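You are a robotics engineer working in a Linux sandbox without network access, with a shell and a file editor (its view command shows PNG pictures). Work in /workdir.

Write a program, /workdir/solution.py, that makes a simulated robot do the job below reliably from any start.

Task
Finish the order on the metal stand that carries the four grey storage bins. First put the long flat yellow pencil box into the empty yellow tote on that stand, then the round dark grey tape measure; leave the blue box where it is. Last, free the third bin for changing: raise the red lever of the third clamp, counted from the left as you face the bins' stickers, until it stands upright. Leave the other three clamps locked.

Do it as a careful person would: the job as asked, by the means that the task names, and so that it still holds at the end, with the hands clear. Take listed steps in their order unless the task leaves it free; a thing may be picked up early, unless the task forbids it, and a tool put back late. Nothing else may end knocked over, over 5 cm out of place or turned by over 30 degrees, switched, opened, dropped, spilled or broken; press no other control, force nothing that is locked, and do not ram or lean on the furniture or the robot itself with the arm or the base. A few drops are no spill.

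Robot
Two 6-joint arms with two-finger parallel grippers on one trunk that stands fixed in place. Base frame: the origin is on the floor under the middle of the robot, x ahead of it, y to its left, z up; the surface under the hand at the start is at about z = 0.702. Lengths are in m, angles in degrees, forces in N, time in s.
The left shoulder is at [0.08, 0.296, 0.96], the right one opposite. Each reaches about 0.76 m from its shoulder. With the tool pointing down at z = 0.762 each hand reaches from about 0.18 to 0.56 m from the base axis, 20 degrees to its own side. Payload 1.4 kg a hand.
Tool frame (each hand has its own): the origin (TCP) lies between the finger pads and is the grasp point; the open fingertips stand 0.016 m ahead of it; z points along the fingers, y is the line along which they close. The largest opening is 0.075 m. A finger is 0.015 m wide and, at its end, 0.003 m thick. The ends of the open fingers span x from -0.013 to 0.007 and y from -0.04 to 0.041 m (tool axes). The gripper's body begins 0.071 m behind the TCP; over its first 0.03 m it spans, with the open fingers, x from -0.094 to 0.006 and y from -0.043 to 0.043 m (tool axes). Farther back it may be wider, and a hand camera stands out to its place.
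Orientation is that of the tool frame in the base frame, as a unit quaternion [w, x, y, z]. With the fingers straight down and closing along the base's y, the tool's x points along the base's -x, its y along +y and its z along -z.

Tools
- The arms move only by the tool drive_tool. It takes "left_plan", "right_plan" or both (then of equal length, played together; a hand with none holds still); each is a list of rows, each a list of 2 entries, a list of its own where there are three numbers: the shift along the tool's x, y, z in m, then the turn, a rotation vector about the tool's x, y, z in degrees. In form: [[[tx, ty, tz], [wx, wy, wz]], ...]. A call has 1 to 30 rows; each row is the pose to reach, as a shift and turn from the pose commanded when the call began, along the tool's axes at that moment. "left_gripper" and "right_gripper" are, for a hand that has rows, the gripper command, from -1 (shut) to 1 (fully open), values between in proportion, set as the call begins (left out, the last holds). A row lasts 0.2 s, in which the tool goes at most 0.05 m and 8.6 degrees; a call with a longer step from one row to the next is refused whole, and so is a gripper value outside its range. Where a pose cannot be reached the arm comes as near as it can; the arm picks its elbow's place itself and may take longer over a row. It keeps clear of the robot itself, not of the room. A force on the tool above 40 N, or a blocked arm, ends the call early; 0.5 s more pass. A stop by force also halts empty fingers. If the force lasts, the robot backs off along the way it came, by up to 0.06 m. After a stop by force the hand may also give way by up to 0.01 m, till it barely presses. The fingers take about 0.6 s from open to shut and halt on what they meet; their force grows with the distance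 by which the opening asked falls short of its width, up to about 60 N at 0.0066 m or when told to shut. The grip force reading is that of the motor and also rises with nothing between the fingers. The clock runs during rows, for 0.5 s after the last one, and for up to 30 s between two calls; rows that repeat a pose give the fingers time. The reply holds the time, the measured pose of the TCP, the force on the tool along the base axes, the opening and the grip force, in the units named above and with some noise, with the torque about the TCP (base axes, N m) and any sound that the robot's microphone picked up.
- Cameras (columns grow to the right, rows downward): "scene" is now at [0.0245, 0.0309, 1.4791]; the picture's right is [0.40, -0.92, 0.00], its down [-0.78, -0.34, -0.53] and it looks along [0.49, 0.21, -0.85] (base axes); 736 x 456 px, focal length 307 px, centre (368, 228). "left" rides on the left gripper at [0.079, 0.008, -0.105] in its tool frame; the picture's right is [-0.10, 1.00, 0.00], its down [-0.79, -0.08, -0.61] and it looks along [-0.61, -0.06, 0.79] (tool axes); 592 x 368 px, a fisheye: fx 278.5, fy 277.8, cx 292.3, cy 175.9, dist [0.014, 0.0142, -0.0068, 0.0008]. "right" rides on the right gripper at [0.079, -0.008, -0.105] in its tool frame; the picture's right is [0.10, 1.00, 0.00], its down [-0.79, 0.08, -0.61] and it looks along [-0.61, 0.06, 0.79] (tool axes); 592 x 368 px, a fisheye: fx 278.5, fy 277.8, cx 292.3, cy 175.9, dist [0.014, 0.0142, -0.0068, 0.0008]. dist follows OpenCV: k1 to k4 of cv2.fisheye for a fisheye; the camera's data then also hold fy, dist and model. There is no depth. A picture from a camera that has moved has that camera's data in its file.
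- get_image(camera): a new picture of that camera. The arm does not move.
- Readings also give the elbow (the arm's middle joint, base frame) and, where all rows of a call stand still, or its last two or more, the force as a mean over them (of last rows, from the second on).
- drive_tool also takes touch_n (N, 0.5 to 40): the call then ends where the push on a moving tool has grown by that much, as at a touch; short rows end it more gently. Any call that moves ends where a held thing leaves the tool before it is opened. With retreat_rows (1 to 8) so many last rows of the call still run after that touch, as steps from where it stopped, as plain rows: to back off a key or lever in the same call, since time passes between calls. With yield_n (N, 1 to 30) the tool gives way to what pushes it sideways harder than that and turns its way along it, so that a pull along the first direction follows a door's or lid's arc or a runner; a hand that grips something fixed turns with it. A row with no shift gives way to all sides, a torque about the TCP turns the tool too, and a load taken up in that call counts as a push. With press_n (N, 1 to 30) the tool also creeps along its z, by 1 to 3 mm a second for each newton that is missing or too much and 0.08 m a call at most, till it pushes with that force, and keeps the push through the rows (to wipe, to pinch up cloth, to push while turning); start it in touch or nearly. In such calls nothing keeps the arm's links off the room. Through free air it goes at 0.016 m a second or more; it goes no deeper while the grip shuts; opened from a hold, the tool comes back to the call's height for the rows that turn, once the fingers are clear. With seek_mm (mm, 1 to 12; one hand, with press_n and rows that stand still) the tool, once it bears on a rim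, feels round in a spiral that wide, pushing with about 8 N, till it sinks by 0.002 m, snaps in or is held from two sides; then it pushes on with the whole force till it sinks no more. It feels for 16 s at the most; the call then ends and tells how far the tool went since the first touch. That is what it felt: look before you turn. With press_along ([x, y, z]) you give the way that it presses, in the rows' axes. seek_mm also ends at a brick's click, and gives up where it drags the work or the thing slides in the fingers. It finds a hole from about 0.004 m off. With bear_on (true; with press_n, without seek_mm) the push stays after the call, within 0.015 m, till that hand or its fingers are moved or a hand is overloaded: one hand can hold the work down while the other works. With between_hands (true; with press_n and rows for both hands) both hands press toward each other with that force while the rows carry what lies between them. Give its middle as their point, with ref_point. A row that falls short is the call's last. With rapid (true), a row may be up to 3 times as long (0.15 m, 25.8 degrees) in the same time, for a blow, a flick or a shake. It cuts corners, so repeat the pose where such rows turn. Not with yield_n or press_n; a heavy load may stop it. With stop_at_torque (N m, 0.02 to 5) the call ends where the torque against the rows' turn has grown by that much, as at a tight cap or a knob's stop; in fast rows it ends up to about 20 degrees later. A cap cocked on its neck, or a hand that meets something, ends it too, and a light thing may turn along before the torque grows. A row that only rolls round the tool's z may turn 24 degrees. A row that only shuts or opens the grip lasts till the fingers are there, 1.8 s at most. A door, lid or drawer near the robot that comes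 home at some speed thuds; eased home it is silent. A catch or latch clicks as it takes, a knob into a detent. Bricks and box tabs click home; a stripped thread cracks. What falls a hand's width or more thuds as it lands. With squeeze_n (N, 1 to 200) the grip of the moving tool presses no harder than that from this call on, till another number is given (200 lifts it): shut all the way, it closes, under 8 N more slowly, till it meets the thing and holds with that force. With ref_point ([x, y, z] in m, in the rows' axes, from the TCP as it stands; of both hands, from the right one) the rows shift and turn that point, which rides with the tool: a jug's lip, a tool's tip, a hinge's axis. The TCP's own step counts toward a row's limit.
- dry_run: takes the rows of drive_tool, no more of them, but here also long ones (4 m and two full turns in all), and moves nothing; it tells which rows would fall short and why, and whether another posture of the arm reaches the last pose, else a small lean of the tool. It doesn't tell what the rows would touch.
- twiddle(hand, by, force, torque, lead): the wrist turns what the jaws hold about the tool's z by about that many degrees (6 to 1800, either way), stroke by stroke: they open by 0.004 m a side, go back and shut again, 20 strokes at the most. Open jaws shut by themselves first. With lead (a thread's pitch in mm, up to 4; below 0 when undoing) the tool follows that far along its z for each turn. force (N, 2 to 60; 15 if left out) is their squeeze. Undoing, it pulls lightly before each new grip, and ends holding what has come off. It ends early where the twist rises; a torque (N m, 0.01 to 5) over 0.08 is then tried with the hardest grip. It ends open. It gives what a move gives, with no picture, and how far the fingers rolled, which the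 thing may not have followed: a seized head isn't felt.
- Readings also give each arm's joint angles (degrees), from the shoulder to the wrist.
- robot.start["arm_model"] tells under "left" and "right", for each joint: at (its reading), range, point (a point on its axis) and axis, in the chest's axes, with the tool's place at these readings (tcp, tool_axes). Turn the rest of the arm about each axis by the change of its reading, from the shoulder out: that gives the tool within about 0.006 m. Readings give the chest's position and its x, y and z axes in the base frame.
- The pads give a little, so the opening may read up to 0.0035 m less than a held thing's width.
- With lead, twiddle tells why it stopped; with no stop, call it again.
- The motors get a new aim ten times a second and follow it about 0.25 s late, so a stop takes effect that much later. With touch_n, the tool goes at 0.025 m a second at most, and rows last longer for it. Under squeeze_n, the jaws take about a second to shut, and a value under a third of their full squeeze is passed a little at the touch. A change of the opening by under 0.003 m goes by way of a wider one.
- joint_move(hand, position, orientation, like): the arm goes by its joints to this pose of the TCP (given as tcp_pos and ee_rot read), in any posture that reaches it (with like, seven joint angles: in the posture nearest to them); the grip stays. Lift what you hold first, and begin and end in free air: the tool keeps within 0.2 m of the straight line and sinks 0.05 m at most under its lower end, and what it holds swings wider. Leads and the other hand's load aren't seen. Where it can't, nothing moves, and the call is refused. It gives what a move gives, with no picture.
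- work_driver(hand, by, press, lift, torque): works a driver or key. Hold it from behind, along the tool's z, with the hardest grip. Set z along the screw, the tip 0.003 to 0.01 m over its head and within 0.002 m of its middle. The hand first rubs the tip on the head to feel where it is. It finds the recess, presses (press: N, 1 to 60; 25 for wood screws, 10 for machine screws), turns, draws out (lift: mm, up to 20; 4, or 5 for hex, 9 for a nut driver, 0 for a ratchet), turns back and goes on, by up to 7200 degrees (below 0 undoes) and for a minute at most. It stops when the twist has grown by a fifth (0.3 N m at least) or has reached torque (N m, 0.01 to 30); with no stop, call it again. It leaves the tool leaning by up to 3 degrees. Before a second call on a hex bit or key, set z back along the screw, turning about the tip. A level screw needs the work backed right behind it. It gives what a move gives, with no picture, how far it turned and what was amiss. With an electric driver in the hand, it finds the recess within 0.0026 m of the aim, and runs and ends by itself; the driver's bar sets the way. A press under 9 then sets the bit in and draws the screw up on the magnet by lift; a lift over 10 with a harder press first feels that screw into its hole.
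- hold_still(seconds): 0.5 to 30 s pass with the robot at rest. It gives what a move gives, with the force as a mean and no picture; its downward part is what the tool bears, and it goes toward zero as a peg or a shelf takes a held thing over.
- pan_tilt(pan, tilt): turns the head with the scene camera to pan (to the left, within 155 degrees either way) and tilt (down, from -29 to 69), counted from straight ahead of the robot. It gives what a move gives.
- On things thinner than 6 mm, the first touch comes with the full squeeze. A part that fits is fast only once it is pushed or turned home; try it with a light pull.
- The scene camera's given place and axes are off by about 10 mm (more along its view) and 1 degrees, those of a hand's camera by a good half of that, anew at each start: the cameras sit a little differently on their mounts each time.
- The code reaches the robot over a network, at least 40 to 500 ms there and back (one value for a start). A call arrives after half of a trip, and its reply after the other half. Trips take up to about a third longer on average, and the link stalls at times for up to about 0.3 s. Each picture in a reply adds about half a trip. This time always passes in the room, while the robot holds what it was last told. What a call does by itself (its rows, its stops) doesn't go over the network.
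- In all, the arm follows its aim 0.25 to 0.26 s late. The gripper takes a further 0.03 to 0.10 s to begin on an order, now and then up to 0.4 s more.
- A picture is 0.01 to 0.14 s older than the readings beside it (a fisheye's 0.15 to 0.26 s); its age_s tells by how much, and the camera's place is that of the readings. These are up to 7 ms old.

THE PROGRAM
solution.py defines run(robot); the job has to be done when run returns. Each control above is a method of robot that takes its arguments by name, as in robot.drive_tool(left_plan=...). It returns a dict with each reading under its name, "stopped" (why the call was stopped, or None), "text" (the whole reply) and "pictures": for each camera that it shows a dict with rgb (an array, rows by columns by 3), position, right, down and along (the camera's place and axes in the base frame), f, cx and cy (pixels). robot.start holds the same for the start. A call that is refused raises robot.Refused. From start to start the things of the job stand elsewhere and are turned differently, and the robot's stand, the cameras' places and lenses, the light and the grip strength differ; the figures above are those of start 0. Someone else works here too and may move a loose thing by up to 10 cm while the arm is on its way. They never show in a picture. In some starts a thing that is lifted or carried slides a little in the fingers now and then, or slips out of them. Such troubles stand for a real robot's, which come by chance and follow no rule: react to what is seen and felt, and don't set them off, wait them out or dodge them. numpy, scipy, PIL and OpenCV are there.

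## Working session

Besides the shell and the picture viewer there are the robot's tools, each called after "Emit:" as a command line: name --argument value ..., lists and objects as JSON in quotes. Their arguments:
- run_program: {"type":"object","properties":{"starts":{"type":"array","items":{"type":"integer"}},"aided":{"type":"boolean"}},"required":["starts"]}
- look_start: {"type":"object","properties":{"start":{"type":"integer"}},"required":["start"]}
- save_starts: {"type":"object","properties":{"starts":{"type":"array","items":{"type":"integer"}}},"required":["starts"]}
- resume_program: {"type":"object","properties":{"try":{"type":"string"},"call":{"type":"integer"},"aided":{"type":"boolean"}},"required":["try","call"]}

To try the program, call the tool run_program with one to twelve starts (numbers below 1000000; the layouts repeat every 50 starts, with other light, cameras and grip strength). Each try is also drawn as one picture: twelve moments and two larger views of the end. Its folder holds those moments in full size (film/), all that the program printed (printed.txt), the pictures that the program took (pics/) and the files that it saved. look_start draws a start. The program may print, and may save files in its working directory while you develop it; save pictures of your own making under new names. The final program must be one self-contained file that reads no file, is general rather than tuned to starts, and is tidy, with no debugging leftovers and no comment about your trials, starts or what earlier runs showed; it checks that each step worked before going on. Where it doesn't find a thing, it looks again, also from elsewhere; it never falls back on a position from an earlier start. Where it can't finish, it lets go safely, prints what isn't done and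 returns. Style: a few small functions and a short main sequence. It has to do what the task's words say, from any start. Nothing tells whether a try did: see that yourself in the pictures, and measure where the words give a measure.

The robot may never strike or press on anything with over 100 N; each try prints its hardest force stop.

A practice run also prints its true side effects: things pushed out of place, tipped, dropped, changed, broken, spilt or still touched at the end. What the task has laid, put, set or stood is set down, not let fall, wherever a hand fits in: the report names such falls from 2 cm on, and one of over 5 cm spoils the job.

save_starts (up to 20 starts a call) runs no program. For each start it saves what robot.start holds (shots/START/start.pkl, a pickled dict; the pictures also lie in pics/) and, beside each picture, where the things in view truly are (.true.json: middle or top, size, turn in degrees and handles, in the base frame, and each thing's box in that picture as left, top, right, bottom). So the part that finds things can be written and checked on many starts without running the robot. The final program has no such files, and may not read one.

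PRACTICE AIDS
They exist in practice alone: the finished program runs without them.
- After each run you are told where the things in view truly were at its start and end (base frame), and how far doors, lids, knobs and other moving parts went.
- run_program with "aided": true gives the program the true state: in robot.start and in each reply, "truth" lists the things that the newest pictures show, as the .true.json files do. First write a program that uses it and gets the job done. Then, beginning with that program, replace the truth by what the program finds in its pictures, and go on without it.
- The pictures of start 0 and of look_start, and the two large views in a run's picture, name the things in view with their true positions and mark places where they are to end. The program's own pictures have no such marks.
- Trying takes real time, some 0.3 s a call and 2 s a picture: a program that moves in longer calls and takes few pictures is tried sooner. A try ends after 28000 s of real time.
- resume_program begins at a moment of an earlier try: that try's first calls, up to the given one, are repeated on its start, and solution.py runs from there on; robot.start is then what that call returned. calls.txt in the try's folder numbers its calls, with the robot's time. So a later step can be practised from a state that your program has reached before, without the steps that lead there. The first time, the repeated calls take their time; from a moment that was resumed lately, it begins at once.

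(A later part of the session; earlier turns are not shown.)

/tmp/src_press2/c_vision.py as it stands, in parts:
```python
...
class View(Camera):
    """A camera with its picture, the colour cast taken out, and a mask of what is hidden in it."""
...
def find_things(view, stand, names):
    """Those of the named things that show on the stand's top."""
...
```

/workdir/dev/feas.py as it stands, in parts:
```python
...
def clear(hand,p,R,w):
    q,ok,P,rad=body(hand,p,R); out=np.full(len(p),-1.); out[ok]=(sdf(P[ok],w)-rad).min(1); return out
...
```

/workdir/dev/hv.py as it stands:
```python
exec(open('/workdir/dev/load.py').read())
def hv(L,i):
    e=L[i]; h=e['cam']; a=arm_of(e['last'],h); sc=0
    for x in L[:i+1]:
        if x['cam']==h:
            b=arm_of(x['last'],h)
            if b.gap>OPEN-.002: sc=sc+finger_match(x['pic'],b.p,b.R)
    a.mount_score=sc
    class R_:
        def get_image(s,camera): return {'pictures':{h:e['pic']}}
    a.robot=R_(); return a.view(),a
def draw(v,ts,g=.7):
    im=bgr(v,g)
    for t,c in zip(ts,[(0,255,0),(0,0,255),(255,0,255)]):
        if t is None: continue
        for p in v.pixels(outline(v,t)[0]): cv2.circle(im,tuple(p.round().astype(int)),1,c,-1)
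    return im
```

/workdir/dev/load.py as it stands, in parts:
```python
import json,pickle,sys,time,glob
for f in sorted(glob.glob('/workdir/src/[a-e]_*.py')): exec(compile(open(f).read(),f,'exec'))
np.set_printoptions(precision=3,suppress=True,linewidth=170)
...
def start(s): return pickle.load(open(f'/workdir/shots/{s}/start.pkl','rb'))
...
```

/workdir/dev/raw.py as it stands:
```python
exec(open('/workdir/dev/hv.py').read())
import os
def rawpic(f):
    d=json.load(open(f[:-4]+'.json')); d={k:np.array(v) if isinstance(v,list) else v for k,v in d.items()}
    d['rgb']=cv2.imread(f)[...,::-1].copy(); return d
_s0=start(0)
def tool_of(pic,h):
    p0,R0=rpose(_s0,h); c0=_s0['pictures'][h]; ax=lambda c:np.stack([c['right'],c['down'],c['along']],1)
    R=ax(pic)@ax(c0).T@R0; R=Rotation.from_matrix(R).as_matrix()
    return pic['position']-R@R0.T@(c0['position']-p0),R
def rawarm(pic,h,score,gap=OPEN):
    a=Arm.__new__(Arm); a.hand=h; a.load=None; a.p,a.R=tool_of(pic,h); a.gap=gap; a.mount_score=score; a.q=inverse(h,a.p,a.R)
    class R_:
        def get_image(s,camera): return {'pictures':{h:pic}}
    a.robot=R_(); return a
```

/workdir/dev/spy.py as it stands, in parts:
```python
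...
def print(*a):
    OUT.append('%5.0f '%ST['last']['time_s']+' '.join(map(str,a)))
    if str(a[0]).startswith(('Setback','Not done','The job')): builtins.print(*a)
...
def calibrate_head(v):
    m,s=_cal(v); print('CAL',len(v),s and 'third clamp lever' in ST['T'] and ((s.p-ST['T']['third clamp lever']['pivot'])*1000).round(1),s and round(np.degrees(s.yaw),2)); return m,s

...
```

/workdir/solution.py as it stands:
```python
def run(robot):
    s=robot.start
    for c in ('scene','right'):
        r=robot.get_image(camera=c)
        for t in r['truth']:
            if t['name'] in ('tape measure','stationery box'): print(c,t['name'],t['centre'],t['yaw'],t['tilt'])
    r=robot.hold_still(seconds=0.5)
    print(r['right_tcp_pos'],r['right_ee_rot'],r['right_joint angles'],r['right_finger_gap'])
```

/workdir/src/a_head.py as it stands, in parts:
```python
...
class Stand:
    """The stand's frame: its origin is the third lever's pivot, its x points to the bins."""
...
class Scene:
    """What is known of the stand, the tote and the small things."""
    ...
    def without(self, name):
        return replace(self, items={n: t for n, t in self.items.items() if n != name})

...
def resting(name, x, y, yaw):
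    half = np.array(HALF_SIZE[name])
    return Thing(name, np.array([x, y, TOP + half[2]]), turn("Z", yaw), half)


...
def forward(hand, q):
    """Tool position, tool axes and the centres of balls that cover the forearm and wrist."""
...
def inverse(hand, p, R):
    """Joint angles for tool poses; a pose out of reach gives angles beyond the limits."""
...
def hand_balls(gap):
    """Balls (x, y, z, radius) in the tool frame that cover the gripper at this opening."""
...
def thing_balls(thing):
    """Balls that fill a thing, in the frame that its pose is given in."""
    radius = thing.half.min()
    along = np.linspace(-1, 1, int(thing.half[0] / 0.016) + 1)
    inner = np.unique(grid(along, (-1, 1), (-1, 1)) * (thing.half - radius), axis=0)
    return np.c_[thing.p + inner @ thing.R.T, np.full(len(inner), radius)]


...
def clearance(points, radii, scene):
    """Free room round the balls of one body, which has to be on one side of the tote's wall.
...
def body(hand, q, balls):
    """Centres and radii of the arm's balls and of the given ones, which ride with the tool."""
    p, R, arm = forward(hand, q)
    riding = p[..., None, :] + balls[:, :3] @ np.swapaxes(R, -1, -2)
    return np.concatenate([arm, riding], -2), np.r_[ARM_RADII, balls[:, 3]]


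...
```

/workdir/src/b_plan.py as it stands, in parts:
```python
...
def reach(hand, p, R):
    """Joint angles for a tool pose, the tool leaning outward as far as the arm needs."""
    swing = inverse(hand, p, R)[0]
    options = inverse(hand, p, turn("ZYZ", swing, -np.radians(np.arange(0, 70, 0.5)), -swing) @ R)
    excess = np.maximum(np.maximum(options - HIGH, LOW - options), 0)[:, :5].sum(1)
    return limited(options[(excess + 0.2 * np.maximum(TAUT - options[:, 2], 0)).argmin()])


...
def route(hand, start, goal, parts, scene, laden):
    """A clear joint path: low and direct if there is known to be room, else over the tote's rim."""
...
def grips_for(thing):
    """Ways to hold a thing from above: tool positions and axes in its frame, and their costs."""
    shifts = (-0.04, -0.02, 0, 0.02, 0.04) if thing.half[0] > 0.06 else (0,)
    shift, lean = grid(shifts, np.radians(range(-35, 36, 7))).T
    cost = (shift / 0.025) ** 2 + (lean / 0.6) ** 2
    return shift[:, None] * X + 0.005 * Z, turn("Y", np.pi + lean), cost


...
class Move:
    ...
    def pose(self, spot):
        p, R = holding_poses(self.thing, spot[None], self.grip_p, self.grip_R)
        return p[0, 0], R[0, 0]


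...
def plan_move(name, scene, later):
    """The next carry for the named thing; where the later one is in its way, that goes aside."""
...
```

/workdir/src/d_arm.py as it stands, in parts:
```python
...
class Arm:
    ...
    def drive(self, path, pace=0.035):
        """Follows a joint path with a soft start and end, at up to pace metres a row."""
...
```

```bash
cd /workdir && cat src/[a-e]_*.py > /tmp/sol.py && cat > dev/t40.py <<'E'
import sys; exec(''.join(open(f).read() for f in sorted(__import__('glob').glob('/workdir/src/[a-e]_*.py'))))
np.set_printoptions(precision=3,suppress=True,linewidth=170)
sc=Scene(Stand(0.69+0.0765,-0.022,0),resting(TOTE,0.617,0.15,np.radians(96)),{BOX:resting(BOX,0.599,-0.062,np.radians(179)),BLUE:resting(BLUE,0.52,-0.267,np.radians(-90))})
def q_of(p,quat): return inverse('right',np.array(p),Rotation.from_quat(np.roll(quat,-1)).as_matrix())
a=q_of([0.4958,-0.1302,0.795],[-0.063,0.07,0.992,0.082]); b=q_of([0.5407,-0.3919,0.80],[-0.049,-0.498,0.866,-0.028])
t=resting(TAPE,0,0,0); gp,gR,_=grips_for(t); g=len(gp)//2
load=replace(t,p=-gp[g]@gR[g],R=gR[g].T)
parts=[hand_balls(0.032),thing_balls(load),thing_balls(replace(load,p=load.p-SLIDE*load.R[:,2]))]
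path=route('right',a,b,parts,sc,True)
for q in path[::max(len(path)//14,1)]:
    pts,r=body('right',q,parts[2]); print(forward('right',q)[0],'ghost: things %.3f top %.3f'%(clearance(pts,r,sc).min(),1.5*(pts[:,2]-r-TOP).min()))
E
python dev/t40.py; cat src/[a-e]_*.py dev/spy.py > solution.py
```

```text
[ 0.496 -0.13   0.795] ghost: things 0.025 top -0.009
[ 0.534 -0.143  0.834] ghost: things 0.054 top 0.052
[ 0.547 -0.161  0.846] ghost: things 0.098 top 0.069
[ 0.554 -0.178  0.856] ghost: things 0.085 top 0.081
[ 0.56  -0.194  0.864] ghost: things 0.062 top 0.093
[ 0.564 -0.21   0.871] ghost: things 0.054 top 0.103
[ 0.567 -0.228  0.873] ghost: things 0.054 top 0.106
[ 0.568 -0.246  0.873] ghost: things 0.054 top 0.105
[ 0.57  -0.264  0.873] ghost: things 0.054 top 0.105
[ 0.571 -0.282  0.872] ghost: things 0.055 top 0.105
[ 0.572 -0.3    0.871] ghost: things 0.054 top 0.104
[ 0.571 -0.318  0.868] ghost: things 0.054 top 0.100
[ 0.567 -0.334  0.861] ghost: things 0.058 top 0.090
[ 0.564 -0.349  0.853] ghost: things 0.059 top 0.079
[ 0.56  -0.365  0.845] ghost: things 0.065 top 0.067
[ 0.557 -0.38   0.836] ghost: things 0.084 top 0.052
[ 0.541 -0.392  0.8  ] ghost: things 0.095 top -0.003
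```

Emit:
run_program --starts '[476,491]' --aided true

```text
start 476: the program ran to its end; ended at 320 s after 203 calls; force stops 0; side effects: none; picture: runs/083_start476/film.png
truly, at the start (base frame, m): pencil box middle [0.608, -0.222, 0.714], turned 156.0 degrees; spare tote middle [0.594, 0.139, 0.822], turned 35.0 degrees; tape measure middle [0.466, -0.153, 0.735], turned -64.0 degrees; third clamp lever middle [0.69, -0.122, 0.743], turned to -0.0 degrees (shut 0.0, open 100.0); stationery box middle [0.52, -0.38, 0.724], turned -90.0 degrees; second clamp lever middle [0.69, 0.354, 0.743], turned to -0.0 degrees (shut 0.0, open 100.0); fourth clamp lever middle [0.69, -0.606, 0.743], turned to -0.0 degrees (shut 0.0, open 100.0)
truly, at the end (base frame, m): pencil box middle [0.6, 0.124, 0.718], turned -43.0 degrees; spare tote middle [0.594, 0.139, 0.822], turned 35.0 degrees; tape measure middle [0.617, 0.027, 0.739], turned -60.0 degrees; third clamp lever middle [0.773, -0.122, 0.788], turned to 99.1 degrees (shut 0.0, open 100.0)
truly, parts that move: third clamp lever turns from 0 (shut) to 100 (open) degrees: -0 at the start, -0 to 99.1 on the way, 99.1 at the end; second clamp lever turns from 0 (shut) to 100 (open) degrees: -0 at the start, -0 to -0 on the way, -0 at the end; fourth clamp lever turns from 0 (shut) to 100 (open) degrees: -0 at the start, -0 to -0 on the way, -0 at the end; third clamp plunger slides from -1 (shut) to 24 (open) mm: 0.4 at the start, 0.4 to 21.7 on the way, 21.7 at the end; third clamp tip slides from 0 (shut) to 5 (open) mm: 2 at the start, -0 to 2 on the way, -0 at the end; fourth clamp plunger slides from -1 (shut) to 24 (open) mm: 0.4 at the start, 0.4 to 0.4 on the way,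 0.4 at the end
Setback: the tape measure slipped out of the fingers
Setback: the pencil box slipped out of the fingers
The job is done.

start 491: the program ran to its end; ended at 202 s after 121 calls; force stops 0; side effects: none; picture: runs/083_start491/film.png
truly, at the start (base frame, m): pencil box middle [0.397, -0.218, 0.714], turned -156.0 degrees; spare tote middle [0.471, 0.105, 0.822], turned -81.0 degrees; tape measure middle [0.377, -0.101, 0.735], turned 58.0 degrees; third clamp lever middle [0.59, -0.072, 0.743], turned to -0.0 degrees (shut 0.0, open 100.0); stationery box middle [0.372, -0.37, 0.724], turned -90.0 degrees; second clamp lever middle [0.59, 0.404, 0.743], turned to -0.0 degrees (shut 0.0, open 100.0); fourth clamp lever middle [0.59, -0.556, 0.743], turned to -0.0 degrees (shut 0.0, open 100.0); second clamp plunger middle [0.697, 0.404, 0.73], slid to 0.0004 (shut -0.001, open 0.024); second clamp tip middle [0.741, 0.404, 0.73], slid to 0.002 (shut 0.0, open 0.005); third clamp plunger middle [0.697, -0.072, 0.73], slid to 0.0004 (shut -0.001, open 0.024); fourth clamp plunger middle [0.697, -0.556, 0.73], slid to 0.0004 (shut -0.001, open 0.024); third clamp tip middle [0.741, -0.072, 0.73], slid to 0.002 (shut 0.0, open 0.005)
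truly, at the end (base frame, m): pencil box middle [0.493, 0.09, 0.718], turned -154.0 degrees; spare tote middle [0.471, 0.105, 0.822], turned -81.0 degrees; tape measure middle [0.411, 0.14, 0.739], turned 161.0 degrees; third clamp lever middle [0.673, -0.072, 0.787], turned to 99.2 degrees (shut 0.0, open 100.0); stationery box middle [0.372, -0.37, 0.724], turned -90.0 degrees
truly, parts that move: third clamp lever turns from 0 (shut) to 100 (open) degrees: -0 at the start, -0 to 99.2 on the way, 99.2 at the end; second clamp lever turns from 0 (shut) to 100 (open) degrees: -0 at the start, -0 to -0 on the way, -0 at the end; fourth clamp lever turns from 0 (shut) to 100 (open) degrees: -0 at the start, -0 to -0 on the way, -0 at the end; second clamp plunger slides from -1 (shut) to 24 (open) mm: 0.4 at the start, 0.4 to 0.4 on the way, 0.4 at the end; second clamp tip slides from 0 (shut) to 5 (open) mm: 2 at the start, 2 to 2 on the way, 2 at the end; third clamp plunger slides from -1 (shut) to 24 (open) mm: 0.4 at the start, 0.4 to 21.7 on the way, 21.7 at the end; fourth clamp plunger slides from -1 (shut) to 24 (open) mm: 0.4 at the start, 0.4 to 0.4 on the way, 0.4 at the end; third clamp tip slides from 0 (shut) to 5 (open) mm: 2 at the start, -0 to 2 on the way, -0 at the end
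The job is done.
```

```bash
cd /workdir && cat src/[a-e]_*.py > solution.py; cat dev/t23.py; cat runs/079_start485/pics/027_right.json; cat runs/083_start491/out.txt | head -40; grep -n "force\|MOVE" runs/083_start476/out.txt
```

```text
exec(open('/workdir/dev/raw.py').read())
import sys,glob
d=sys.argv[1]+'/pics/'
fs=sorted(glob.glob(d+'*_scene.png'))
views=[View(rawpic(f)) for f in fs[1:7]]
m,stand=calibrate_head(views)
for f in fs[7:int(sys.argv[2]) if len(sys.argv)>2 else None]:
    v=View(rawpic(f),m); ts=find_things(v,stand,[TOTE,BLUE,BOX,TAPE])
    print(f[-13:-10],*[f'{n[:4]} {t.p[:2]} {np.degrees(t.yaw):.0f}{"*"*int(t.tipped)} ({t.share:.1f})' for n,t in ts.items()])
{"position": [0.4285, -0.1437, 0.9095], "right": [0.0297, 0.9848, 0.1712], "down": [0.8451, -0.1162, 0.5219], "along": [0.5339, 0.1292, -0.8356], "f": 278.5, "cx": 292.3, "cy": 175.9, "fy": 277.8, "dist": [0.014, 0.0142, -0.0068, 0.0008], "model": "fisheye", "age_s": 0.242}    6      anchor [ 1.  0. -2.] [ 1.  0. -2.]
   11      anchor [ 2. -1. -2.] [ 0. -0. -2.]
   24 CAL 6 [-1.6  0.   0. ] -0.05
   27 MOVE pencil box right cost 3.1 shift 0.0 lean 28 bank 0 from [ 0.397 -0.221] to [0.493 0.092 0.707] TOTE 5s
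   39   #7 r penc 0.68 d[-2.  3. -4.] -1 true [0.397, -0.218, 0.714] -156.0 0
   42      settle pick -0/1
   42   #8 r penc 0.73 d[-0.  4. -5.] -1 true [0.397, -0.218, 0.714] -156.0 0
   45      settle pick 1/-2 0/-1
   46      settle pick 0/1
   47      settle pick 0/3
   49   gap 0.0589 grip 20.6 z 0.718 lag [-1. -1.  6.]
   52      load [ 0. -1. -1.] tilt 1
   59      load [2. 2. 0.] tilt 18
   64      settle set_down -0/-0
   70      touch [0.491 0.094 0.728] [-1.1 -0.7  4. ]
   74   #11 r penc 0.65 d[ 0.  4. -1.] -2 true [0.493, 0.09, 0.718] -154.0 0
   85      anchor [ 1. -3. -0.] [ 1. -3. -1.]
   92 MOVE tape measure left cost 5.1 shift 0.0 lean -21 bank 0 from [ 0.375 -0.101] to [0.409 0.14  0.707] TOTE 3s
  106   #16 l tape 0.88 d[-1.  2. -1.] -1 true [0.377, -0.101, 0.735] 58.0 1
  112      settle pick -3/-2 -1/-5 -2/-6 -1/-1
  112   #17 l tape 0.89 d[1. 1. 0.] -1 true [0.377, -0.101, 0.735] 58.0 1
  116      settle pick 1/8 4/5 -1/-1 -1/-3
  120      settle pick 1/1 -1/-3 1/2 -1/-1
  122      settle pick -0/-0
  125   gap 0.0322 grip 35.3 z 0.738 lag [-1. -1. -0.]
  128      load [ 1.  3. -9.] tilt 2
  135      load [ 1. -3. -5.] tilt 34
  143      settle set_down 0/-2 0/-2 1/-2 0/-3
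  148      touch [0.407 0.14  0.745] [-8.   4.2  5. ]
  152   #20 l tape 0.74 d[-5. -0.  3.] -1 true [0.411, 0.14, 0.739] 161.0 1
  159      anchor [ 0.  1. -2.] [ 0.  1. -2.]
  170   gap 0.0001 grip 3.7 z 1.045 lag [ 0.  0. -2.]
  176   #25 r red  0.96 at [ 0.57  -0.069  0.749] -2 up 0.21
  176   HANDLE [-1.  3.  2.] -0 true -0.0
  182      settle raise_lever -1/-3 0/-2 0/-2 0/-1
  187   HEAVE r [  8.  68.  89. -33.  52.  63.] [-85.  17. 105.] [  7.  64.  84. -31.  66.  66.] 99.2
  191   HEAVE r [  7.  67.  84. -34.  55.  68.] [ 4.  8. 88.] [  7.  70.  73. -32.  46.  74.] 99.2
  194   #28 r red  0.82 at [ 0.673 -0.077  0.805] 178 up 0.92
  194   HANDLE [ 54. -26.  68.] 100 true 99.2
  202      anchor [ 3.  0. -4.] [ 3.  0. -4.]
4:   24 MOVE tape measure right cost 0.4 shift 0.0 lean 0 bank 0 from [ 0.462 -0.152] to [ 0.539 -0.521  0.702]  7s
15:   63 MOVE pencil box right cost 10.6 shift -0.02 lean 14 bank 3 from [ 0.606 -0.222] to [ 0.439 -0.021  0.702]  7s
26:  101 MOVE pencil box right cost 11.1 shift -0.02 lean 14 bank 5 from [ 0.597 -0.222] to [ 0.439 -0.021  0.702]  7s
39:  160 MOVE pencil box left cost 3.2 shift 0.0 lean 28 bank 0 from [ 0.44  -0.042] to [0.604 0.118 0.707] TOTE 3s
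53:  226 MOVE tape measure left cost 7.3 shift 0.0 lean 35 bank 0 from [ 0.455 -0.169] to [0.609 0.031 0.707] TOTE 2s
```

```bash
cd /workdir && python dev/t23.py runs/079_start485; cat dev/raw.py; cat > dev/t41.py <<'E'
exec(open('/workdir/dev/raw.py').read())
import sys,glob
d='runs/079_start485/pics/'
fs=sorted(glob.glob(d+'*_scene.png'))
m,stand=calibrate_head([View(rawpic(f)) for f in fs[1:7]])
ts=find_things(View(rawpic(fs[7]),m),stand,[TOTE,BLUE,BOX,TAPE])
sc=Scene(stand,ts.pop(TOTE),ts)
mv=plan_move(BOX,sc,TAPE); print(mv.thing.name,mv.origin,mv.goal)
p,R=mv.pose(mv.origin); a=reach('right',p+0.055*Z,R)
p,R=mv.pose(mv.goal); b=reach('right',p+0.06*Z,R)
load=replace(mv.thing,p=-mv.grip_p[0]@mv.grip_R[0],R=mv.grip_R[0].T)
parts=[hand_balls(0.032),thing_balls(load),thing_balls(replace(load,p=load.p-SLIDE*load.R[:,2]))]
sc=sc.without(TAPE)
path=route('right',a,b,parts,sc,True)
for q in path[::max(len(path)//20,1)]:
    pts,r=body('right',q,parts[2]); print(forward('right',q)[0],np.degrees(q).round(),'ghost: things %.3f top %.3f'%(clearance(pts,r,sc).min(),1.5*(pts[:,2]-r-TOP).min()))
E
python dev/t41.py
```

```text
020 tote [0.613 0.15 ] -84 (0.7) blue [ 0.518 -0.266] -89 (0.8) penc [ 0.597 -0.062] -1 (0.9) tape [ 0.485 -0.136] -12 (1.0)
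039 tote [0.613 0.151] -84 (0.7) blue [ 0.518 -0.265] -89 (0.5) penc [ 0.597 -0.062] -1 (0.9) tape [ 0.565 -0.191] -22 (0.6)
057 tote [0.613 0.151] -84 (0.7) blue [ 0.523 -0.295] 62 (0.7) penc [ 0.597 -0.062] -1 (0.9) tape [ 0.527 -0.39 ] 59 (0.8)
083 tote [0.613 0.151] -84 (0.7) blue [ 0.523 -0.295] 62 (0.8) penc [ 0.594 -0.063] -2 (0.9) tape [ 0.527 -0.39 ] 60 (0.8)
105 tote [0.613 0.15 ] -84 (0.7) penc [ 0.61 -0.07] 0 (0.5) tape [ 0.656 -0.102] 56 (0.5)
123 tote [0.613 0.151] -84 (0.7) blue [ 0.523 -0.295] 62 (0.8) penc [ 0.496 -0.12 ] -44 (0.8) tape [ 0.527 -0.39 ] 60 (0.8)
145 tote [0.617 0.152] -84 (0.5) blue [ 0.523 -0.295] 62 (0.7) tape [ 0.527 -0.39 ] 60 (0.7)
148 tote [0.612 0.151] -84 (0.6) blue [ 0.523 -0.295] 62 (0.7) tape [ 0.527 -0.39 ] 60 (0.7)
164 tote [0.613 0.151] -84 (0.7) blue [ 0.523 -0.296] 59 (0.7) tape [ 0.527 -0.39 ] 60 (0.8)
166 tote [0.613 0.151] -84 (0.7) blue [ 0.523 -0.295] 62 (0.7) tape [ 0.527 -0.39 ] 60 (0.8)
168 tote [0.613 0.151] -84 (0.7) blue [ 0.523 -0.295] 61 (0.8) tape [ 0.527 -0.39 ] 61 (0.8)
170 tote [0.613 0.151] -84 (0.7) blue [ 0.523 -0.295] 62 (0.8) tape [ 0.527 -0.39 ] 60 (0.8)
189 tote [0.613 0.15 ] 96 (0.7) blue [ 0.517 -0.29 ] 58 (0.8) tape [ 0.531 -0.612] 2 (0.6)
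209 tote [0.613 0.151] -84 (0.7) blue [ 0.517 -0.29 ] 57 (0.8) tape [ 0.5   -0.103] -21 (1.0)
211 tote [0.613 0.151] -84 (0.7) blue [ 0.517 -0.29 ] 57 (0.8) tape [ 0.5   -0.103] -21 (1.0)
231 tote [0.616 0.152] -84 (0.5) blue [ 0.517 -0.29 ] 57 (0.8) tape [0.429 0.249] -15 (0.6)
234 tote [0.613 0.15 ] -84 (0.7) blue [ 0.517 -0.29 ] 57 (0.8) tape [0.724 0.697] 57 (0.5)
250 tote [0.613 0.151] -84 (0.7) blue [ 0.517 -0.29 ] 57 (0.8)
252 tote [0.613 0.151] -84 (0.7) blue [ 0.517 -0.29 ] 57 (0.8)
254 tote [0.613 0.151] -84 (0.7) blue [ 0.517 -0.29 ] 57 (0.8)
256 tote [0.613 0.151] -84 (0.7) blue [ 0.517 -0.29 ] 57 (0.8)
exec(open('/workdir/dev/hv.py').read())
import os
def rawpic(f):
    d=json.load(open(f[:-4]+'.json')); d={k:np.array(v) if isinstance(v,list) else v for k,v in d.items()}
    d['rgb']=cv2.imread(f)[...,::-1].copy(); return d
_s0=start(0)
def tool_of(pic,h):
    p0,R0=rpose(_s0,h); c0=_s0['pictures'][h]; ax=lambda c:np.stack([c['right'],c['down'],c['along']],1)
    R=ax(pic)@ax(c0).T@R0; R=Rotation.from_matrix(R).as_matrix()
    return pic['position']-R@R0.T@(c0['position']-p0),R
def rawarm(pic,h,score,gap=OPEN):
    a=Arm.__new__(Arm); a.hand=h; a.load=None; a.p,a.R=tool_of(pic,h); a.gap=gap; a.mount_score=score; a.q=inverse(h,a.p,a.R)
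    class R_:
        def get_image(s,camera): return {'pictures':{h:pic}}
    a.robot=R_(); return a
tape measure [ 0.485 -0.136  0.702 -0.215  0.157  0.51 ] [ 0.539 -0.395  0.702  1.047  0.     0.265]
[ 0.485 -0.136  0.795] [15. 63. 53. 66. 11. 26.] ghost: things 0.044 top -0.006
[ 0.511 -0.141  0.821] [14. 61. 50. 65. 11. 23.] ghost: things 0.039 top 0.031
[ 0.527 -0.149  0.838] [13. 59. 49. 64. 10. 19.] ghost: things 0.066 top 0.056
[ 0.534 -0.158  0.844] [12. 59. 48. 64. 10. 16.] ghost: things 0.090 top 0.065
[ 0.539 -0.168  0.85 ] [11. 59. 47. 65.  9. 12.] ghost: things 0.099 top 0.073
[ 0.543 -0.179  0.855] [11. 58. 46. 65.  8.  8.] ghost: things 0.080 top 0.080
[ 0.547 -0.189  0.86 ] [10. 58. 45. 66.  8.  4.] ghost: things 0.066 top 0.088
[ 0.551 -0.2    0.865] [ 9. 58. 44. 66.  7.  1.] ghost: things 0.056 top 0.095
[ 0.555 -0.212  0.869] [ 8. 58. 43. 67.  6. -3.] ghost: things 0.051 top 0.100
[ 0.559 -0.225  0.871] [ 7. 58. 43. 67.  5. -7.] ghost: things 0.055 top 0.104
[ 0.56  -0.238  0.871] [  7.  58.  42.  68.   4. -11.] ghost: things 0.055 top 0.104
[ 0.562 -0.251  0.871] [  6.  58.  42.  68.   3. -15.] ghost: things 0.055 top 0.104
[ 0.563 -0.264  0.871] [  5.  58.  41.  69.   3. -19.] ghost: things 0.056 top 0.104
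[ 0.564 -0.277  0.871] [  4.  59.  41.  69.   2. -22.] ghost: things 0.056 top 0.103
[ 0.565 -0.29   0.87 ] [  3.  59.  41.  69.   1. -26.] ghost: things 0.055 top 0.102
[ 0.566 -0.303  0.869] [  2.  59.  40.  70.  -0. -30.] ghost: things 0.054 top 0.101
[ 0.567 -0.314  0.867] [  1.  60.  40.  70.  -1. -34.] ghost: things 0.052 top 0.098
[ 0.566 -0.326  0.864] [  1.  61.  40.  71.  -2. -38.] ghost: things 0.052 top 0.092
[ 0.564 -0.336  0.859] [ -0.  61.  40.  71.  -2. -42.] ghost: things 0.056 top 0.085
[ 0.562 -0.347  0.854] [ -1.  62.  39.  72.  -3. -46.] ghost: things 0.060 top 0.077
[ 0.56  -0.358  0.848] [ -2.  63.  39.  72.  -4. -49.] ghost: things 0.063 top 0.070
[ 0.557 -0.368  0.843] [ -2.  64.  39.  73.  -5. -53.] ghost: things 0.066 top 0.062
[ 0.556 -0.378  0.838] [ -3.  64.  39.  73.  -5. -57.] ghost: things 0.075 top 0.055
[ 0.55  -0.387  0.824] [ -4.  66.  40.  74.  -6. -61.] ghost: things 0.084 top 0.034
[ 0.539 -0.395  0.801] [ -4.  68.  41.  74.  -6. -64.] ghost: things 0.095 top 0.000
```

```bash
cd /workdir && cat src/[a-e]_*.py > solution.py && cat >> solution.py <<'E'

def run(robot):
    np.set_printoptions(precision=3,suppress=True,linewidth=170)
    for c in ('left','right'): robot.start.setdefault('pictures',{})[c]=robot.get_image(camera=c)['pictures'][c]
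    robot.start.update({k:v for k,v in robot.hold_still(seconds=0.5).items() if k!='pictures'})
    arm=Arm(robot,'right')
    sc=Scene(Stand(0.69+0.0745,-0.022,0),resting(TOTE,0.613,0.15,np.radians(96)),{BOX:resting(BOX,0.597,-0.062,np.radians(179)),BLUE:resting(BLUE,0.518,-0.266,np.radians(-90))})
    t=resting(TAPE,0,0,0); gp,gR,_=grips_for(t); g=len(gp)//2
    arm.load=replace(t,p=-gp[g]@gR[g],R=gR[g].T)
    arm.aim=reach('right',arm.p+0.005*Z,arm.R)
    b=np.radians([-4,68,41,74,-6,-64.])
    path=route('right',arm.aim,b,arm.parts(),sc,True)
    real=arm.play
    def play(rows):
        for part in np.array_split(rows,len(rows)//2):
            real(part)
            T={t['name']:t for c in ('scene','right') for t in robot.get_image(camera=c)['truth']}
            print(forward('right',arm.aim)[0],arm.p,np.degrees(arm.q).round(),*[(T[n]['centre'],T[n]['yaw']) for n in ('tape measure','stationery box') if n in T])
    arm.play=play
    arm.drive(path)
E
```

```text
(no output)
```

Emit:
resume_program --try "079_start485" --call 33 --aided true

```text
start 485: the program ran to its end; ended at 64 s after 24 calls; force stops 0; side effects: tape measure is still touched; picture: runs/084_start485/film.png
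truly, at the start (base frame, m): pencil box middle [0.599, -0.062, 0.714], turned 179.0 degrees; spare tote middle [0.617, 0.15, 0.822], turned 96.0 degrees; tape measure middle [0.488, -0.138, 0.735], turned 167.0 degrees; third clamp lever middle [0.69, -0.022, 0.743], turned to -0.0 degrees (shut 0.0, open 100.0); stationery box middle [0.52, -0.267, 0.724], turned -90.0 degrees; fourth clamp lever middle [0.69, -0.506, 0.743], turned to -0.0 degrees (shut 0.0, open 100.0)
truly, at the end (base frame, m): pencil box middle [0.599, -0.062, 0.714], turned 179.0 degrees; spare tote middle [0.617, 0.15, 0.822], turned 96.0 degrees; tape measure middle [0.53, -0.386, 0.764], turned -123.0 degrees; third clamp lever middle [0.69, -0.022, 0.743], turned to -0.0 degrees (shut 0.0, open 100.0); stationery box middle [0.519, -0.267, 0.724], turned -91.0 degrees; fourth clamp lever middle [0.69, -0.506, 0.743], turned to -0.0 degrees (shut 0.0, open 100.0); fourth clamp plunger middle [0.797, -0.506, 0.73], slid to 0.0004 (shut -0.001, open 0.024); fourth clamp tip middle [0.841, -0.506, 0.73], slid to 0.002 (shut 0.0, open 0.005)
truly, parts that move: third clamp lever turns from 0 (shut) to 100 (open) degrees: -0 at the start, -0 to -0 on the way, -0 at the end; fourth clamp lever turns from 0 (shut) to 100 (open) degrees: -0 at the start, -0 to -0 on the way, -0 at the end; third clamp tip slides from 0 (shut) to 5 (open) mm: 2 at the start, 2 to 2 on the way, 2 at the end; fourth clamp plunger slides from -1 (shut) to 24 (open) mm: 0.4 at the start, 0.4 to 0.4 on the way, 0.4 at the end; fourth clamp tip slides from 0 (shut) to 5 (open) mm: 2 at the start, 2 to 2 on the way, 2 at the end
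[ 0.541 -0.141  0.834] [ 0.536 -0.141  0.825] [14. 67. 36. 70.  9. 17.] ([0.532, -0.142, 0.787], 173.0) ([0.52, -0.267, 0.724], -90.0)
[ 0.573 -0.185  0.842] [ 0.566 -0.185  0.829] [12. 67. 35. 67.  3.  4.] ([0.563, -0.188, 0.787], -176.0) ([0.52, -0.267, 0.724], -90.0)
[ 0.592 -0.241  0.844] [ 0.586 -0.24   0.833] [  8.  66.  35.  65.  -3. -11.] ([0.584, -0.244, 0.79], -163.0) ([0.52, -0.267, 0.724], -90.0)
[ 0.591 -0.306  0.839] [ 0.583 -0.303  0.826] [  4.  66.  38.  65.  -6. -28.] ([0.582, -0.308, 0.783], -149.0) ([0.519, -0.267, 0.724], -91.0)
[ 0.577 -0.352  0.836] [ 0.57  -0.35   0.823] [ -0.  65.  40.  67.  -6. -45.] ([0.566, -0.351, 0.781], -137.0) ([0.519, -0.267, 0.724], -91.0)
[ 0.559 -0.384  0.828] [ 0.554 -0.381  0.824] [ -3.  65.  41.  72.  -6. -60.] ([0.549, -0.381, 0.785], -126.0) ([0.519, -0.267, 0.724], -91.0)
[ 0.539 -0.39   0.802] [ 0.538 -0.387  0.802] [ -4.  67.  43.  73.  -5. -64.] ([0.53, -0.386, 0.764], -123.0) ([0.519, -0.267, 0.724], -91.0)
```

```bash
cd /workdir && cat src/[a-e]_*.py > solution.py; cat > dev/t42.py <<'E'
import sys; exec(''.join(open(f).read() for f in sorted(__import__('glob').glob('/workdir/src/[a-e]_*.py'))))
np.set_printoptions(precision=3,suppress=True,linewidth=170)
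_m=minimize; LOG=[]
def minimize(*a,**k):
    r=_m(*a,**k); LOG.append((r.nit,round(r.fun,1),r.message[:12])); return r
sc=Scene(Stand(0.69+0.0745,-0.022,0),resting(TOTE,0.613,0.15,np.radians(96)),{BOX:resting(BOX,0.597,-0.062,np.radians(179)),BLUE:resting(BLUE,0.518,-0.266,np.radians(-90))})
t=resting(TAPE,0,0,0); gp,gR,_=grips_for(t); g=len(gp)//2
load=replace(t,p=-gp[g]@gR[g],R=gR[g].T)
parts=[hand_balls(0.032),thing_balls(load),thing_balls(replace(load,p=load.p-SLIDE*load.R[:,2]))]
b=np.radians([-4,68,41,74,-6,-64.])
for z in (0.78,0.785,0.79,0.795,0.8):
    a=reach('right',np.array([0.4958,-0.1302,z]),Rotation.from_quat(np.roll([-0.063,0.07,0.992,0.082],-1)).as_matrix())
    LOG.clear(); path=route('right',a,b,parts,sc,True)
    pts,r=body('right',path,parts[2]); c=clearance(pts,r,sc).min(-1)
    print(z,'top z %.3f'%forward('right',path)[0][:,2].max(),'ghost least %.3f'%c.min(),'at',forward('right',path[c.argmin()])[0],LOG)
E
python dev/t42.py
```

```text
0.78 top z 0.848 ghost least 0.024 at [ 0.512 -0.134  0.797] [(60, np.float64(0.5), 'STOP: TOTAL ')]
0.785 top z 0.840 ghost least 0.024 at [ 0.496 -0.13   0.785] [(60, np.float64(0.5), 'STOP: TOTAL ')]
0.79 top z 0.864 ghost least 0.024 at [ 0.496 -0.13   0.79 ] [(60, np.float64(0.5), 'STOP: TOTAL ')]
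0.795 top z 0.867 ghost least 0.024 at [ 0.496 -0.13   0.795] [(60, np.float64(0.5), 'STOP: TOTAL ')]
0.8 top z 0.875 ghost least 0.024 at [ 0.496 -0.13   0.8  ] [(60, np.float64(0.5), 'STOP: TOTAL ')]
```

```bash
cd /workdir && cat dev/ed.py; cat dev/stress.py; grep -n -i "stop" runs/079_start491/calls.txt runs/079_start476/calls.txt | head; sed -n 17,45p runs/079_start491/calls.txt | tr '\n' ';'
```

```text
import os; os.chdir('/workdir')
def sub(f,a,b):
    s=open(f).read(); assert s.count(a)==1,(f,a,s.count(a)); open(f,'w').write(s.replace(a,b))
A,B,C,D,E='src/a_head.py src/b_plan.py src/c_vision.py src/d_arm.py src/e_job.py'.split()

def between(f,a,b,new):
    s=open(f).read(); sub(f,s[s.index(a):s.index(b)],new)
import os; os.environ['OMP_NUM_THREADS']='1'; os.environ['OPENBLAS_NUM_THREADS']='1'
exec(open('/workdir/dev/load.py').read())
from multiprocessing import Pool
MODE=sys.argv[3] if len(sys.argv)>3 else ''
def restand(sc,new):
    f=lambda t:replace(t,p=new.at(sc.stand.local(t.p)),R=new.R@sc.stand.R.T@t.R)
    return Scene(new,f(sc.tote),{n:f(t) for n,t in sc.items.items()})
def make(k):
    rng=np.random.default_rng(k); sc=true_scene(k%50)
    if sc.stand is None or len(sc.items)<3: return None
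    if MODE=='yaw': sc=restand(sc,Stand(.479,-.511,-np.pi/4))
    if MODE=='yaw+': sc=restand(sc,Stand(.7,.3,np.pi/4))
    if k>=50:
        n=[BOX,TAPE,TAPE][rng.integers(3)]
        for _ in range(200):
            t=sc.items[n]; a=rng.uniform(0,6.3); half=t.half
            if n==TAPE and rng.random()<.4: half=half[[0,2,1]]
            t=Thing(n,np.r_[t.p[:2]+rng.uniform(.03,.1)*np.array([np.cos(a),np.sin(a)]),TOP+half[2]],turn('Z',t.yaw+rng.normal()*.7),half)
            b=thing_balls(t)
            if clearance(b[:,:3],b[:,3],sc.without(n)).min()>.02 and not sc.in_tote(t.p) and sc.stand.from_edge(b[:,:3]).min()>.02: sc.items[n]=t; break
    return sc
def sim(k):
    sc=make(k); log=[]; worst=[1,'']; edge=[1]
    if not sc: return k,'skip',[],worst,edge
    rest={h:resting_posture(h,np.degrees(sc.stand.yaw)*SIDE[h]) for h in SIDE}
    def go(h,a,b,balls,tag):
        parts=balls if 'carry' in tag else [balls]
        path=route(h,a,b,parts,sc,'carry' in tag); r=travel_room(h,path,np.vstack(parts[:2]),sc).min()
        if 'carry' in tag:
            rooms=[travel_room(h,path,x,sc).min(-1) for x in parts]; sp=min(x.min()-min(x[0],x[-1],.03) for x in rooms)
            if sp<-.004: log.append('SPARE%.3f'%sp)
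        if 'carry1.0' in tag:
            pts,rad=body(h,path,parts[1]); pts=pts[:,8:]; m=np.abs(outside_tote(pts+.3*Z,sc.tote))<rad[-1]
            log.append('rim%.0f'%(1000*(pts[m][:,2].min()-rad[-1]-TOP-.24)))
        if r<worst[0]: worst[:]=round(r,3),tag
        if 'carry' in tag and tag[-1]=='t': edge[0]=min(edge[0],round(sc.stand.from_edge(forward(h,path)[0]).min(),3))
        return b
    try:
        for name,later in((BOX,TAPE),(TAPE,None)):
            while not sc.in_tote(sc.items[name].p):
                if len(log)>7: raise Setback('loop')
                m=plan_move(name,sc,later); h=m.hand; t=m.thing; log.append('%s%s%s%.0f'%(t.name[0],'*'*int(t.tipped),h[0],m.cost))
                if not np.isfinite(m.cost): raise Setback('push')
                if not sc.in_tote(m.goal): log[-1]+='(%.2f,%.2f)'%(sc.stand.from_edge(m.goal[:3]),sc.stand.local(m.goal[:3])[1])
                p,R=m.pose(m.origin); top=(t.p[2]+t.half[2]+tips_below(R,OPEN)-p[2])*Z
                go(h,rest[h],reach(h,p+top+.04*Z,R),hand_balls(OPEN),'app')
                a=Arm.__new__(Arm); a.gap=2*t.half[1]; a.load=replace(sc.items.pop(t.name),p=-m.grip_p[0]@m.grip_R[0],R=m.grip_R[0].T)
                q=reach(h,p+.06*Z,R); p,R=m.pose(m.goal)
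                for z in [CRUISE,p[2]+.06][not sc.in_tote(m.goal):]: q=go(h,q,reach(h,np.r_[p[:2],z],R),a.parts(),'carry%.1f'%z+t.name[0])
                sc.items[t.name]=replace(t,p=m.goal[:3]+t.half[2]*Z,R=turn('Z',m.goal[3]))
                go(h,reach(h,p+.07*Z,R),rest[h],hand_balls(release_gap(t)),'back')
        st={h:plan_stroke(h,sc,0) for h in SIDE}; h=min(st,key=lambda h:st[h][1]); log.append('L%s%.0f'%(h[0],st[h][1]))
        if st[h][0] is None: raise Setback('lever')
        go(h,rest[h],climb(h,st[h][0][0],TOP+.12)[-1],hand_balls(0),'lev')
        go(h,shifted(h,st[h][0][-1],-.06*forward(h,st[h][0][-1])[1][:,2]),rest[h],hand_balls(0),'levback')
        return k,'ok',log,worst,edge
    except Setback as e: return k,str(e),log,worst,edge
if __name__=='__main__':
    R=Pool(2).map(sim,range(int(sys.argv[1]),int(sys.argv[2])),1)
    print(sum(r[1]=='ok' for r in R),'ok of',sum(r[1]!='skip' for r in R))
    for k,res,log,w,e in R:
        if res!='skip': print(k,res,*log,*w,'edge',*e)
17 26.8 s pan_tilt;18 27.1 s get_image;19 33.5 s drive_tool;20 38.4 s drive_tool;21 38.6 s get_image;22 41.3 s drive_tool;23 41.5 s get_image;24 42.8 s drive_tool;25 43.7 s drive_tool;26 45.2 s drive_tool;27 46.2 s drive_tool;28 47.1 s drive_tool;29 48.5 s drive_tool;30 49.5 s drive_tool;31 51.4 s drive_tool;32 56.5 s drive_tool;33 57.4 s joint_move;34 58.6 s pan_tilt;35 58.9 s get_image;36 66.3 s drive_tool;37 71.2 s drive_tool;38 71.4 s get_image;39 74.2 s drive_tool;40 74.4 s get_image;41 75.8 s drive_tool;42 76.7 s drive_tool;43 77.6 s drive_tool;44 78.5 s drive_tool;45 79.6 s drive_tool;
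```

```bash
cd /workdir && cat > solution.py <<'E'
def run(robot):
    s=robot.start
    print({k[6:]:v for k,v in s.items() if k.startswith('right_')}, s['stopped'])
    r=robot.get_image(camera='right')
    for t in r['truth']:
        if t['name'] in ('pencil box',): print(t['name'],t['centre'],t['yaw'],t['tilt'])
    robot.get_image(camera='scene')
E
```

```text
(no output)
```

Emit:
resume_program --try "079_start491" --call 26 --aided true

```text
start 491: the program ran to its end; ended at 46 s after 2 calls; force stops 0; side effects: none; picture: runs/085_start491/film.png
truly, at the start (base frame, m): pencil box middle [0.397, -0.218, 0.714], turned -156.0 degrees; spare tote middle [0.471, 0.105, 0.822], turned -81.0 degrees; tape measure middle [0.377, -0.101, 0.735], turned 58.0 degrees; third clamp lever middle [0.59, -0.072, 0.743], turned to -0.0 degrees (shut 0.0, open 100.0); stationery box middle [0.372, -0.37, 0.724], turned -90.0 degrees; second clamp lever middle [0.59, 0.404, 0.743], turned to -0.0 degrees (shut 0.0, open 100.0); fourth clamp lever middle [0.59, -0.556, 0.743], turned to -0.0 degrees (shut 0.0, open 100.0); second clamp plunger middle [0.697, 0.404, 0.73], slid to 0.0004 (shut -0.001, open 0.024); second clamp tip middle [0.741, 0.404, 0.73], slid to 0.002 (shut 0.0, open 0.005); third clamp plunger middle [0.697, -0.072, 0.73], slid to 0.0004 (shut -0.001, open 0.024); fourth clamp plunger middle [0.697, -0.556, 0.73], slid to 0.0004 (shut -0.001, open 0.024); third clamp tip middle [0.741, -0.072, 0.73], slid to 0.002 (shut 0.0, open 0.005)
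truly, at the end (base frame, m): pencil box middle [0.397, -0.218, 0.714], turned -156.0 degrees; spare tote middle [0.471, 0.105, 0.822], turned -81.0 degrees; tape measure middle [0.377, -0.101, 0.735], turned 58.0 degrees; third clamp lever middle [0.59, -0.072, 0.743], turned to -0.0 degrees (shut 0.0, open 100.0); stationery box middle [0.372, -0.37, 0.724], turned -90.0 degrees; third clamp plunger middle [0.697, -0.072, 0.73], slid to 0.0004 (shut -0.001, open 0.024); third clamp tip middle [0.741, -0.072, 0.73], slid to 0.002 (shut 0.0, open 0.005); fourth clamp lever middle [0.59, -0.556, 0.743], turned to -0.0 degrees (shut 0.0, open 100.0)
truly, parts that move: third clamp lever turns from 0 (shut) to 100 (open) degrees: -0 at the start, -0 to -0 on the way, -0 at the end; second clamp lever turns from 0 (shut) to 100 (open) degrees: -0 at the start, -0 to -0 on the way, -0 at the end; fourth clamp lever turns from 0 (shut) to 100 (open) degrees: -0 at the start, -0 to -0 on the way, -0 at the end; second clamp plunger slides from -1 (shut) to 24 (open) mm: 0.4 at the start, 0.4 to 0.4 on the way, 0.4 at the end; second clamp tip slides from 0 (shut) to 5 (open) mm: 2 at the start, 2 to 2 on the way, 2 at the end; third clamp plunger slides from -1 (shut) to 24 (open) mm: 0.4 at the start, 0.4 to 0.4 on the way, 0.4 at the end; fourth clamp plunger slides from -1 (shut) to 24 (open) mm: 0.4 at the start, 0.4 to 0.4 on the way, 0.4 at the end; third clamp tip slides from 0 (shut) to 5 (open) mm: 2 at the start, 2 to 2 on the way, 2 at the end
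{'tcp_pos': [0.3953, -0.2136, 0.7175], 'ee_rot': [0.29, -0.192, 0.936, 0.06], 'ft_force': [-3.5, -1.1, 10.4], 'moment': [0.25, 0.2, 0.14], 'finger_gap': 0.075, 'grip_force': 0.0, 'joint angles': [12.6, 33.7, 0.0, 141.2, -29.0, 83.9, -8.8], 'elbow': [0.2226, -0.2631, 1.1805]} None
pencil box [0.397, -0.218, 0.714] -156.0 0
```

Emit:
resume_program --try "079_start491" --call 28 --aided true

```text
start 491: the program ran to its end; ended at 48 s after 2 calls; force stops 0; side effects: none; picture: runs/086_start491/film.png
truly, at the start (base frame, m): pencil box middle [0.397, -0.218, 0.714], turned -156.0 degrees; spare tote middle [0.471, 0.105, 0.822], turned -81.0 degrees; tape measure middle [0.377, -0.101, 0.735], turned 58.0 degrees; third clamp lever middle [0.59, -0.072, 0.743], turned to -0.0 degrees (shut 0.0, open 100.0); stationery box middle [0.372, -0.37, 0.724], turned -90.0 degrees; second clamp lever middle [0.59, 0.404, 0.743], turned to -0.0 degrees (shut 0.0, open 100.0); fourth clamp lever middle [0.59, -0.556, 0.743], turned to -0.0 degrees (shut 0.0, open 100.0); second clamp plunger middle [0.697, 0.404, 0.73], slid to 0.0004 (shut -0.001, open 0.024); second clamp tip middle [0.741, 0.404, 0.73], slid to 0.002 (shut 0.0, open 0.005); third clamp plunger middle [0.697, -0.072, 0.73], slid to 0.0004 (shut -0.001, open 0.024); fourth clamp plunger middle [0.697, -0.556, 0.73], slid to 0.0004 (shut -0.001, open 0.024); third clamp tip middle [0.741, -0.072, 0.73], slid to 0.002 (shut 0.0, open 0.005)
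truly, at the end (base frame, m): pencil box middle [0.397, -0.218, 0.714], turned -156.0 degrees; spare tote middle [0.471, 0.105, 0.822], turned -81.0 degrees; tape measure middle [0.377, -0.101, 0.735], turned 58.0 degrees; third clamp lever middle [0.59, -0.072, 0.743], turned to -0.0 degrees (shut 0.0, open 100.0); stationery box middle [0.372, -0.37, 0.724], turned -90.0 degrees; third clamp plunger middle [0.697, -0.072, 0.73], slid to 0.0004 (shut -0.001, open 0.024); third clamp tip middle [0.741, -0.072, 0.73], slid to 0.002 (shut 0.0, open 0.005); fourth clamp lever middle [0.59, -0.556, 0.743], turned to -0.0 degrees (shut 0.0, open 100.0)
truly, parts that move: third clamp lever turns from 0 (shut) to 100 (open) degrees: -0 at the start, -0 to -0 on the way, -0 at the end; second clamp lever turns from 0 (shut) to 100 (open) degrees: -0 at the start, -0 to -0 on the way, -0 at the end; fourth clamp lever turns from 0 (shut) to 100 (open) degrees: -0 at the start, -0 to -0 on the way, -0 at the end; second clamp plunger slides from -1 (shut) to 24 (open) mm: 0.4 at the start, 0.4 to 0.4 on the way, 0.4 at the end; second clamp tip slides from 0 (shut) to 5 (open) mm: 2 at the start, 2 to 2 on the way, 2 at the end; third clamp plunger slides from -1 (shut) to 24 (open) mm: 0.4 at the start, 0.4 to 0.4 on the way, 0.4 at the end; fourth clamp plunger slides from -1 (shut) to 24 (open) mm: 0.4 at the start, 0.4 to 0.4 on the way, 0.4 at the end; third clamp tip slides from 0 (shut) to 5 (open) mm: 2 at the start, 2 to 2 on the way, 2 at the end
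{'tcp_pos': [0.3956, -0.2136, 0.7166], 'ee_rot': [0.291, -0.19, 0.935, 0.067], 'ft_force': [-6.9, -4.8, 18.9], 'moment': [0.54, 0.39, 0.38], 'finger_gap': 0.0748, 'grip_force': 0.0, 'joint angles': [12.2, 34.0, 0.0, 141.2, -29.3, 83.0, -8.7], 'elbow': [0.2249, -0.2645, 1.181]} None
pencil box [0.397, -0.218, 0.714] -156.0 0
```

```bash
cd /workdir && cat src/[a-e]_*.py > solution.py; for f in runs/0[5-9]*/out.txt; do grep -v "force\|  ! " $f | grep -B1 "  gap 0.0[3-6]" | grep "settle pick" | sed 's/.*pick//' ; done | awk '{c[NF]++; if(NF>=3) print} END{for(k in c) print k, c[k]}' | head -70; echo; awk 'NR>1{d=$2-p; printf "%s:%.1f%s ", $1, d, ($4=="drive_tool"?"":substr($4,1,1))} {p=$2}' runs/079_start476/calls.txt | fold -w 200
```

```text
 4/9 -4/-6 -0/-2
1 11
2 6
3 1

2:0.8j 3:4.2 4:0.7j 5:2.3p 6:0.0g 7:1.7p 8:0.1g 9:1.7p 10:0.0g 11:1.4p 12:0.1g 13:1.7p 14:0.1g 15:1.7p 16:0.0g 17:2.4p 18:0.1g 19:8.0 20:5.2 21:0.2g 22:2.4 23:0.1g 24:1.1 25:0.8 26:0.8 27:0.7 28:0.8 2
9:0.8 30:0.8 31:0.7 32:1.6 33:0.8 34:2.6 35:1.8 36:1.1p 37:0.0g 38:5.9 39:1.6 40:0.7 41:0.8 42:0.8 43:0.8 44:0.7 45:0.8 46:1.0 47:1.7 48:0.1g 49:5.4 50:0.8j 51:1.1p 52:0.0g 53:7.0 54:5.4 55:0.0g 56:2.
6 57:0.0g 58:1.2 59:0.8 60:0.8 61:0.8 62:0.7 63:1.4 64:1.0 65:0.7 66:1.8 67:5.6 68:0.8j 69:1.1p 70:0.0g 71:7.0 72:5.4 73:0.1g 74:2.6 75:0.8 76:0.1g 77:1.1 78:0.8 79:0.8 80:0.8 81:0.9 82:1.4 83:0.8 84:
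0.7 85:1.4 86:1.6 87:1.8 88:1.0p 89:0.1g 90:5.3 91:4.2 92:1.6 93:0.7 94:0.8 95:0.8 96:0.7 97:0.8 98:0.7 99:1.0 100:2.0 101:0.0g 102:6.4 103:0.8j 104:1.0p 105:0.1g 106:6.6 107:4.6 108:4.4 109:0.1g 110:
2.5 111:0.8 112:0.9 113:0.7 114:0.1g 115:1.1 116:0.8 117:0.9 118:0.7 119:0.8 120:0.8 121:0.8 122:1.3 123:0.8 124:1.5 125:1.8 126:1.1p 127:0.0g 128:5.0 129:1.0p 130:0.1g 131:2.9 132:1.6 133:0.9 134:0.8
 135:0.9 136:0.9 137:0.7 138:0.8 139:1.0 140:1.8 141:0.1g 142:7.2 143:0.8j 144:1.0p 145:0.1g 146:1.3p 147:0.0g 148:1.7p 149:0.1g 150:1.2p 151:0.0g 152:3.7 153:3.7 154:0.0g 155:2.6 156:1.4 157:0.8 158:
0.1g 159:1.1 160:0.8 161:0.8 162:0.7 163:0.8 164:1.0 165:1.4 166:0.8 167:1.7 168:2.5 169:1.6 170:1.1p 171:0.0g 172:6.6 173:1.5 174:0.8 175:0.8 176:0.7 177:0.8 178:0.8 179:0.7 180:0.8 181:1.0 182:1.7 1
83:0.1g 184:6.1 185:0.8j 186:1.1p 187:0.0g 188:1.3p 189:0.0g 190:1.5 191:4.5 192:4.2 193:0.1g 194:2.5 195:0.1g 196:1.2 197:0.7 198:0.8 199:0.9 200:0.7 201:0.8 202:0.8 203:0.8 204:1.6 205:2.5 206:1.8 2
07:1.0p 208:0.1g 209:5.1 210:1.1p 211:0.0g 212:2.7 213:1.4 214:0.8 215:0.7 216:0.8 217:0.8 218:0.7 219:0.8 220:1.8 221:1.8 222:0.0g 223:6.9 224:0.8j 225:1.0p 226:0.2g 227:1.2p 228:0.1g 229:1.4p 230:0.
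0g 231:1.3p 232:0.0g 233:3.0 234:6.1 235:0.0g 236:2.4 237:0.7 238:0.8 239:0.8 240:4.4 241:4.5 242:2.0 243:0.0g 244:6.6 245:0.8j 
```

```bash
cd /workdir && cat > solution.py <<'E'
def run(robot):
    s=robot.start
    print({k[6:]:v for k,v in s.items() if k.startswith('right_')}, s['stopped'])
E
```

```text
(no output)
```

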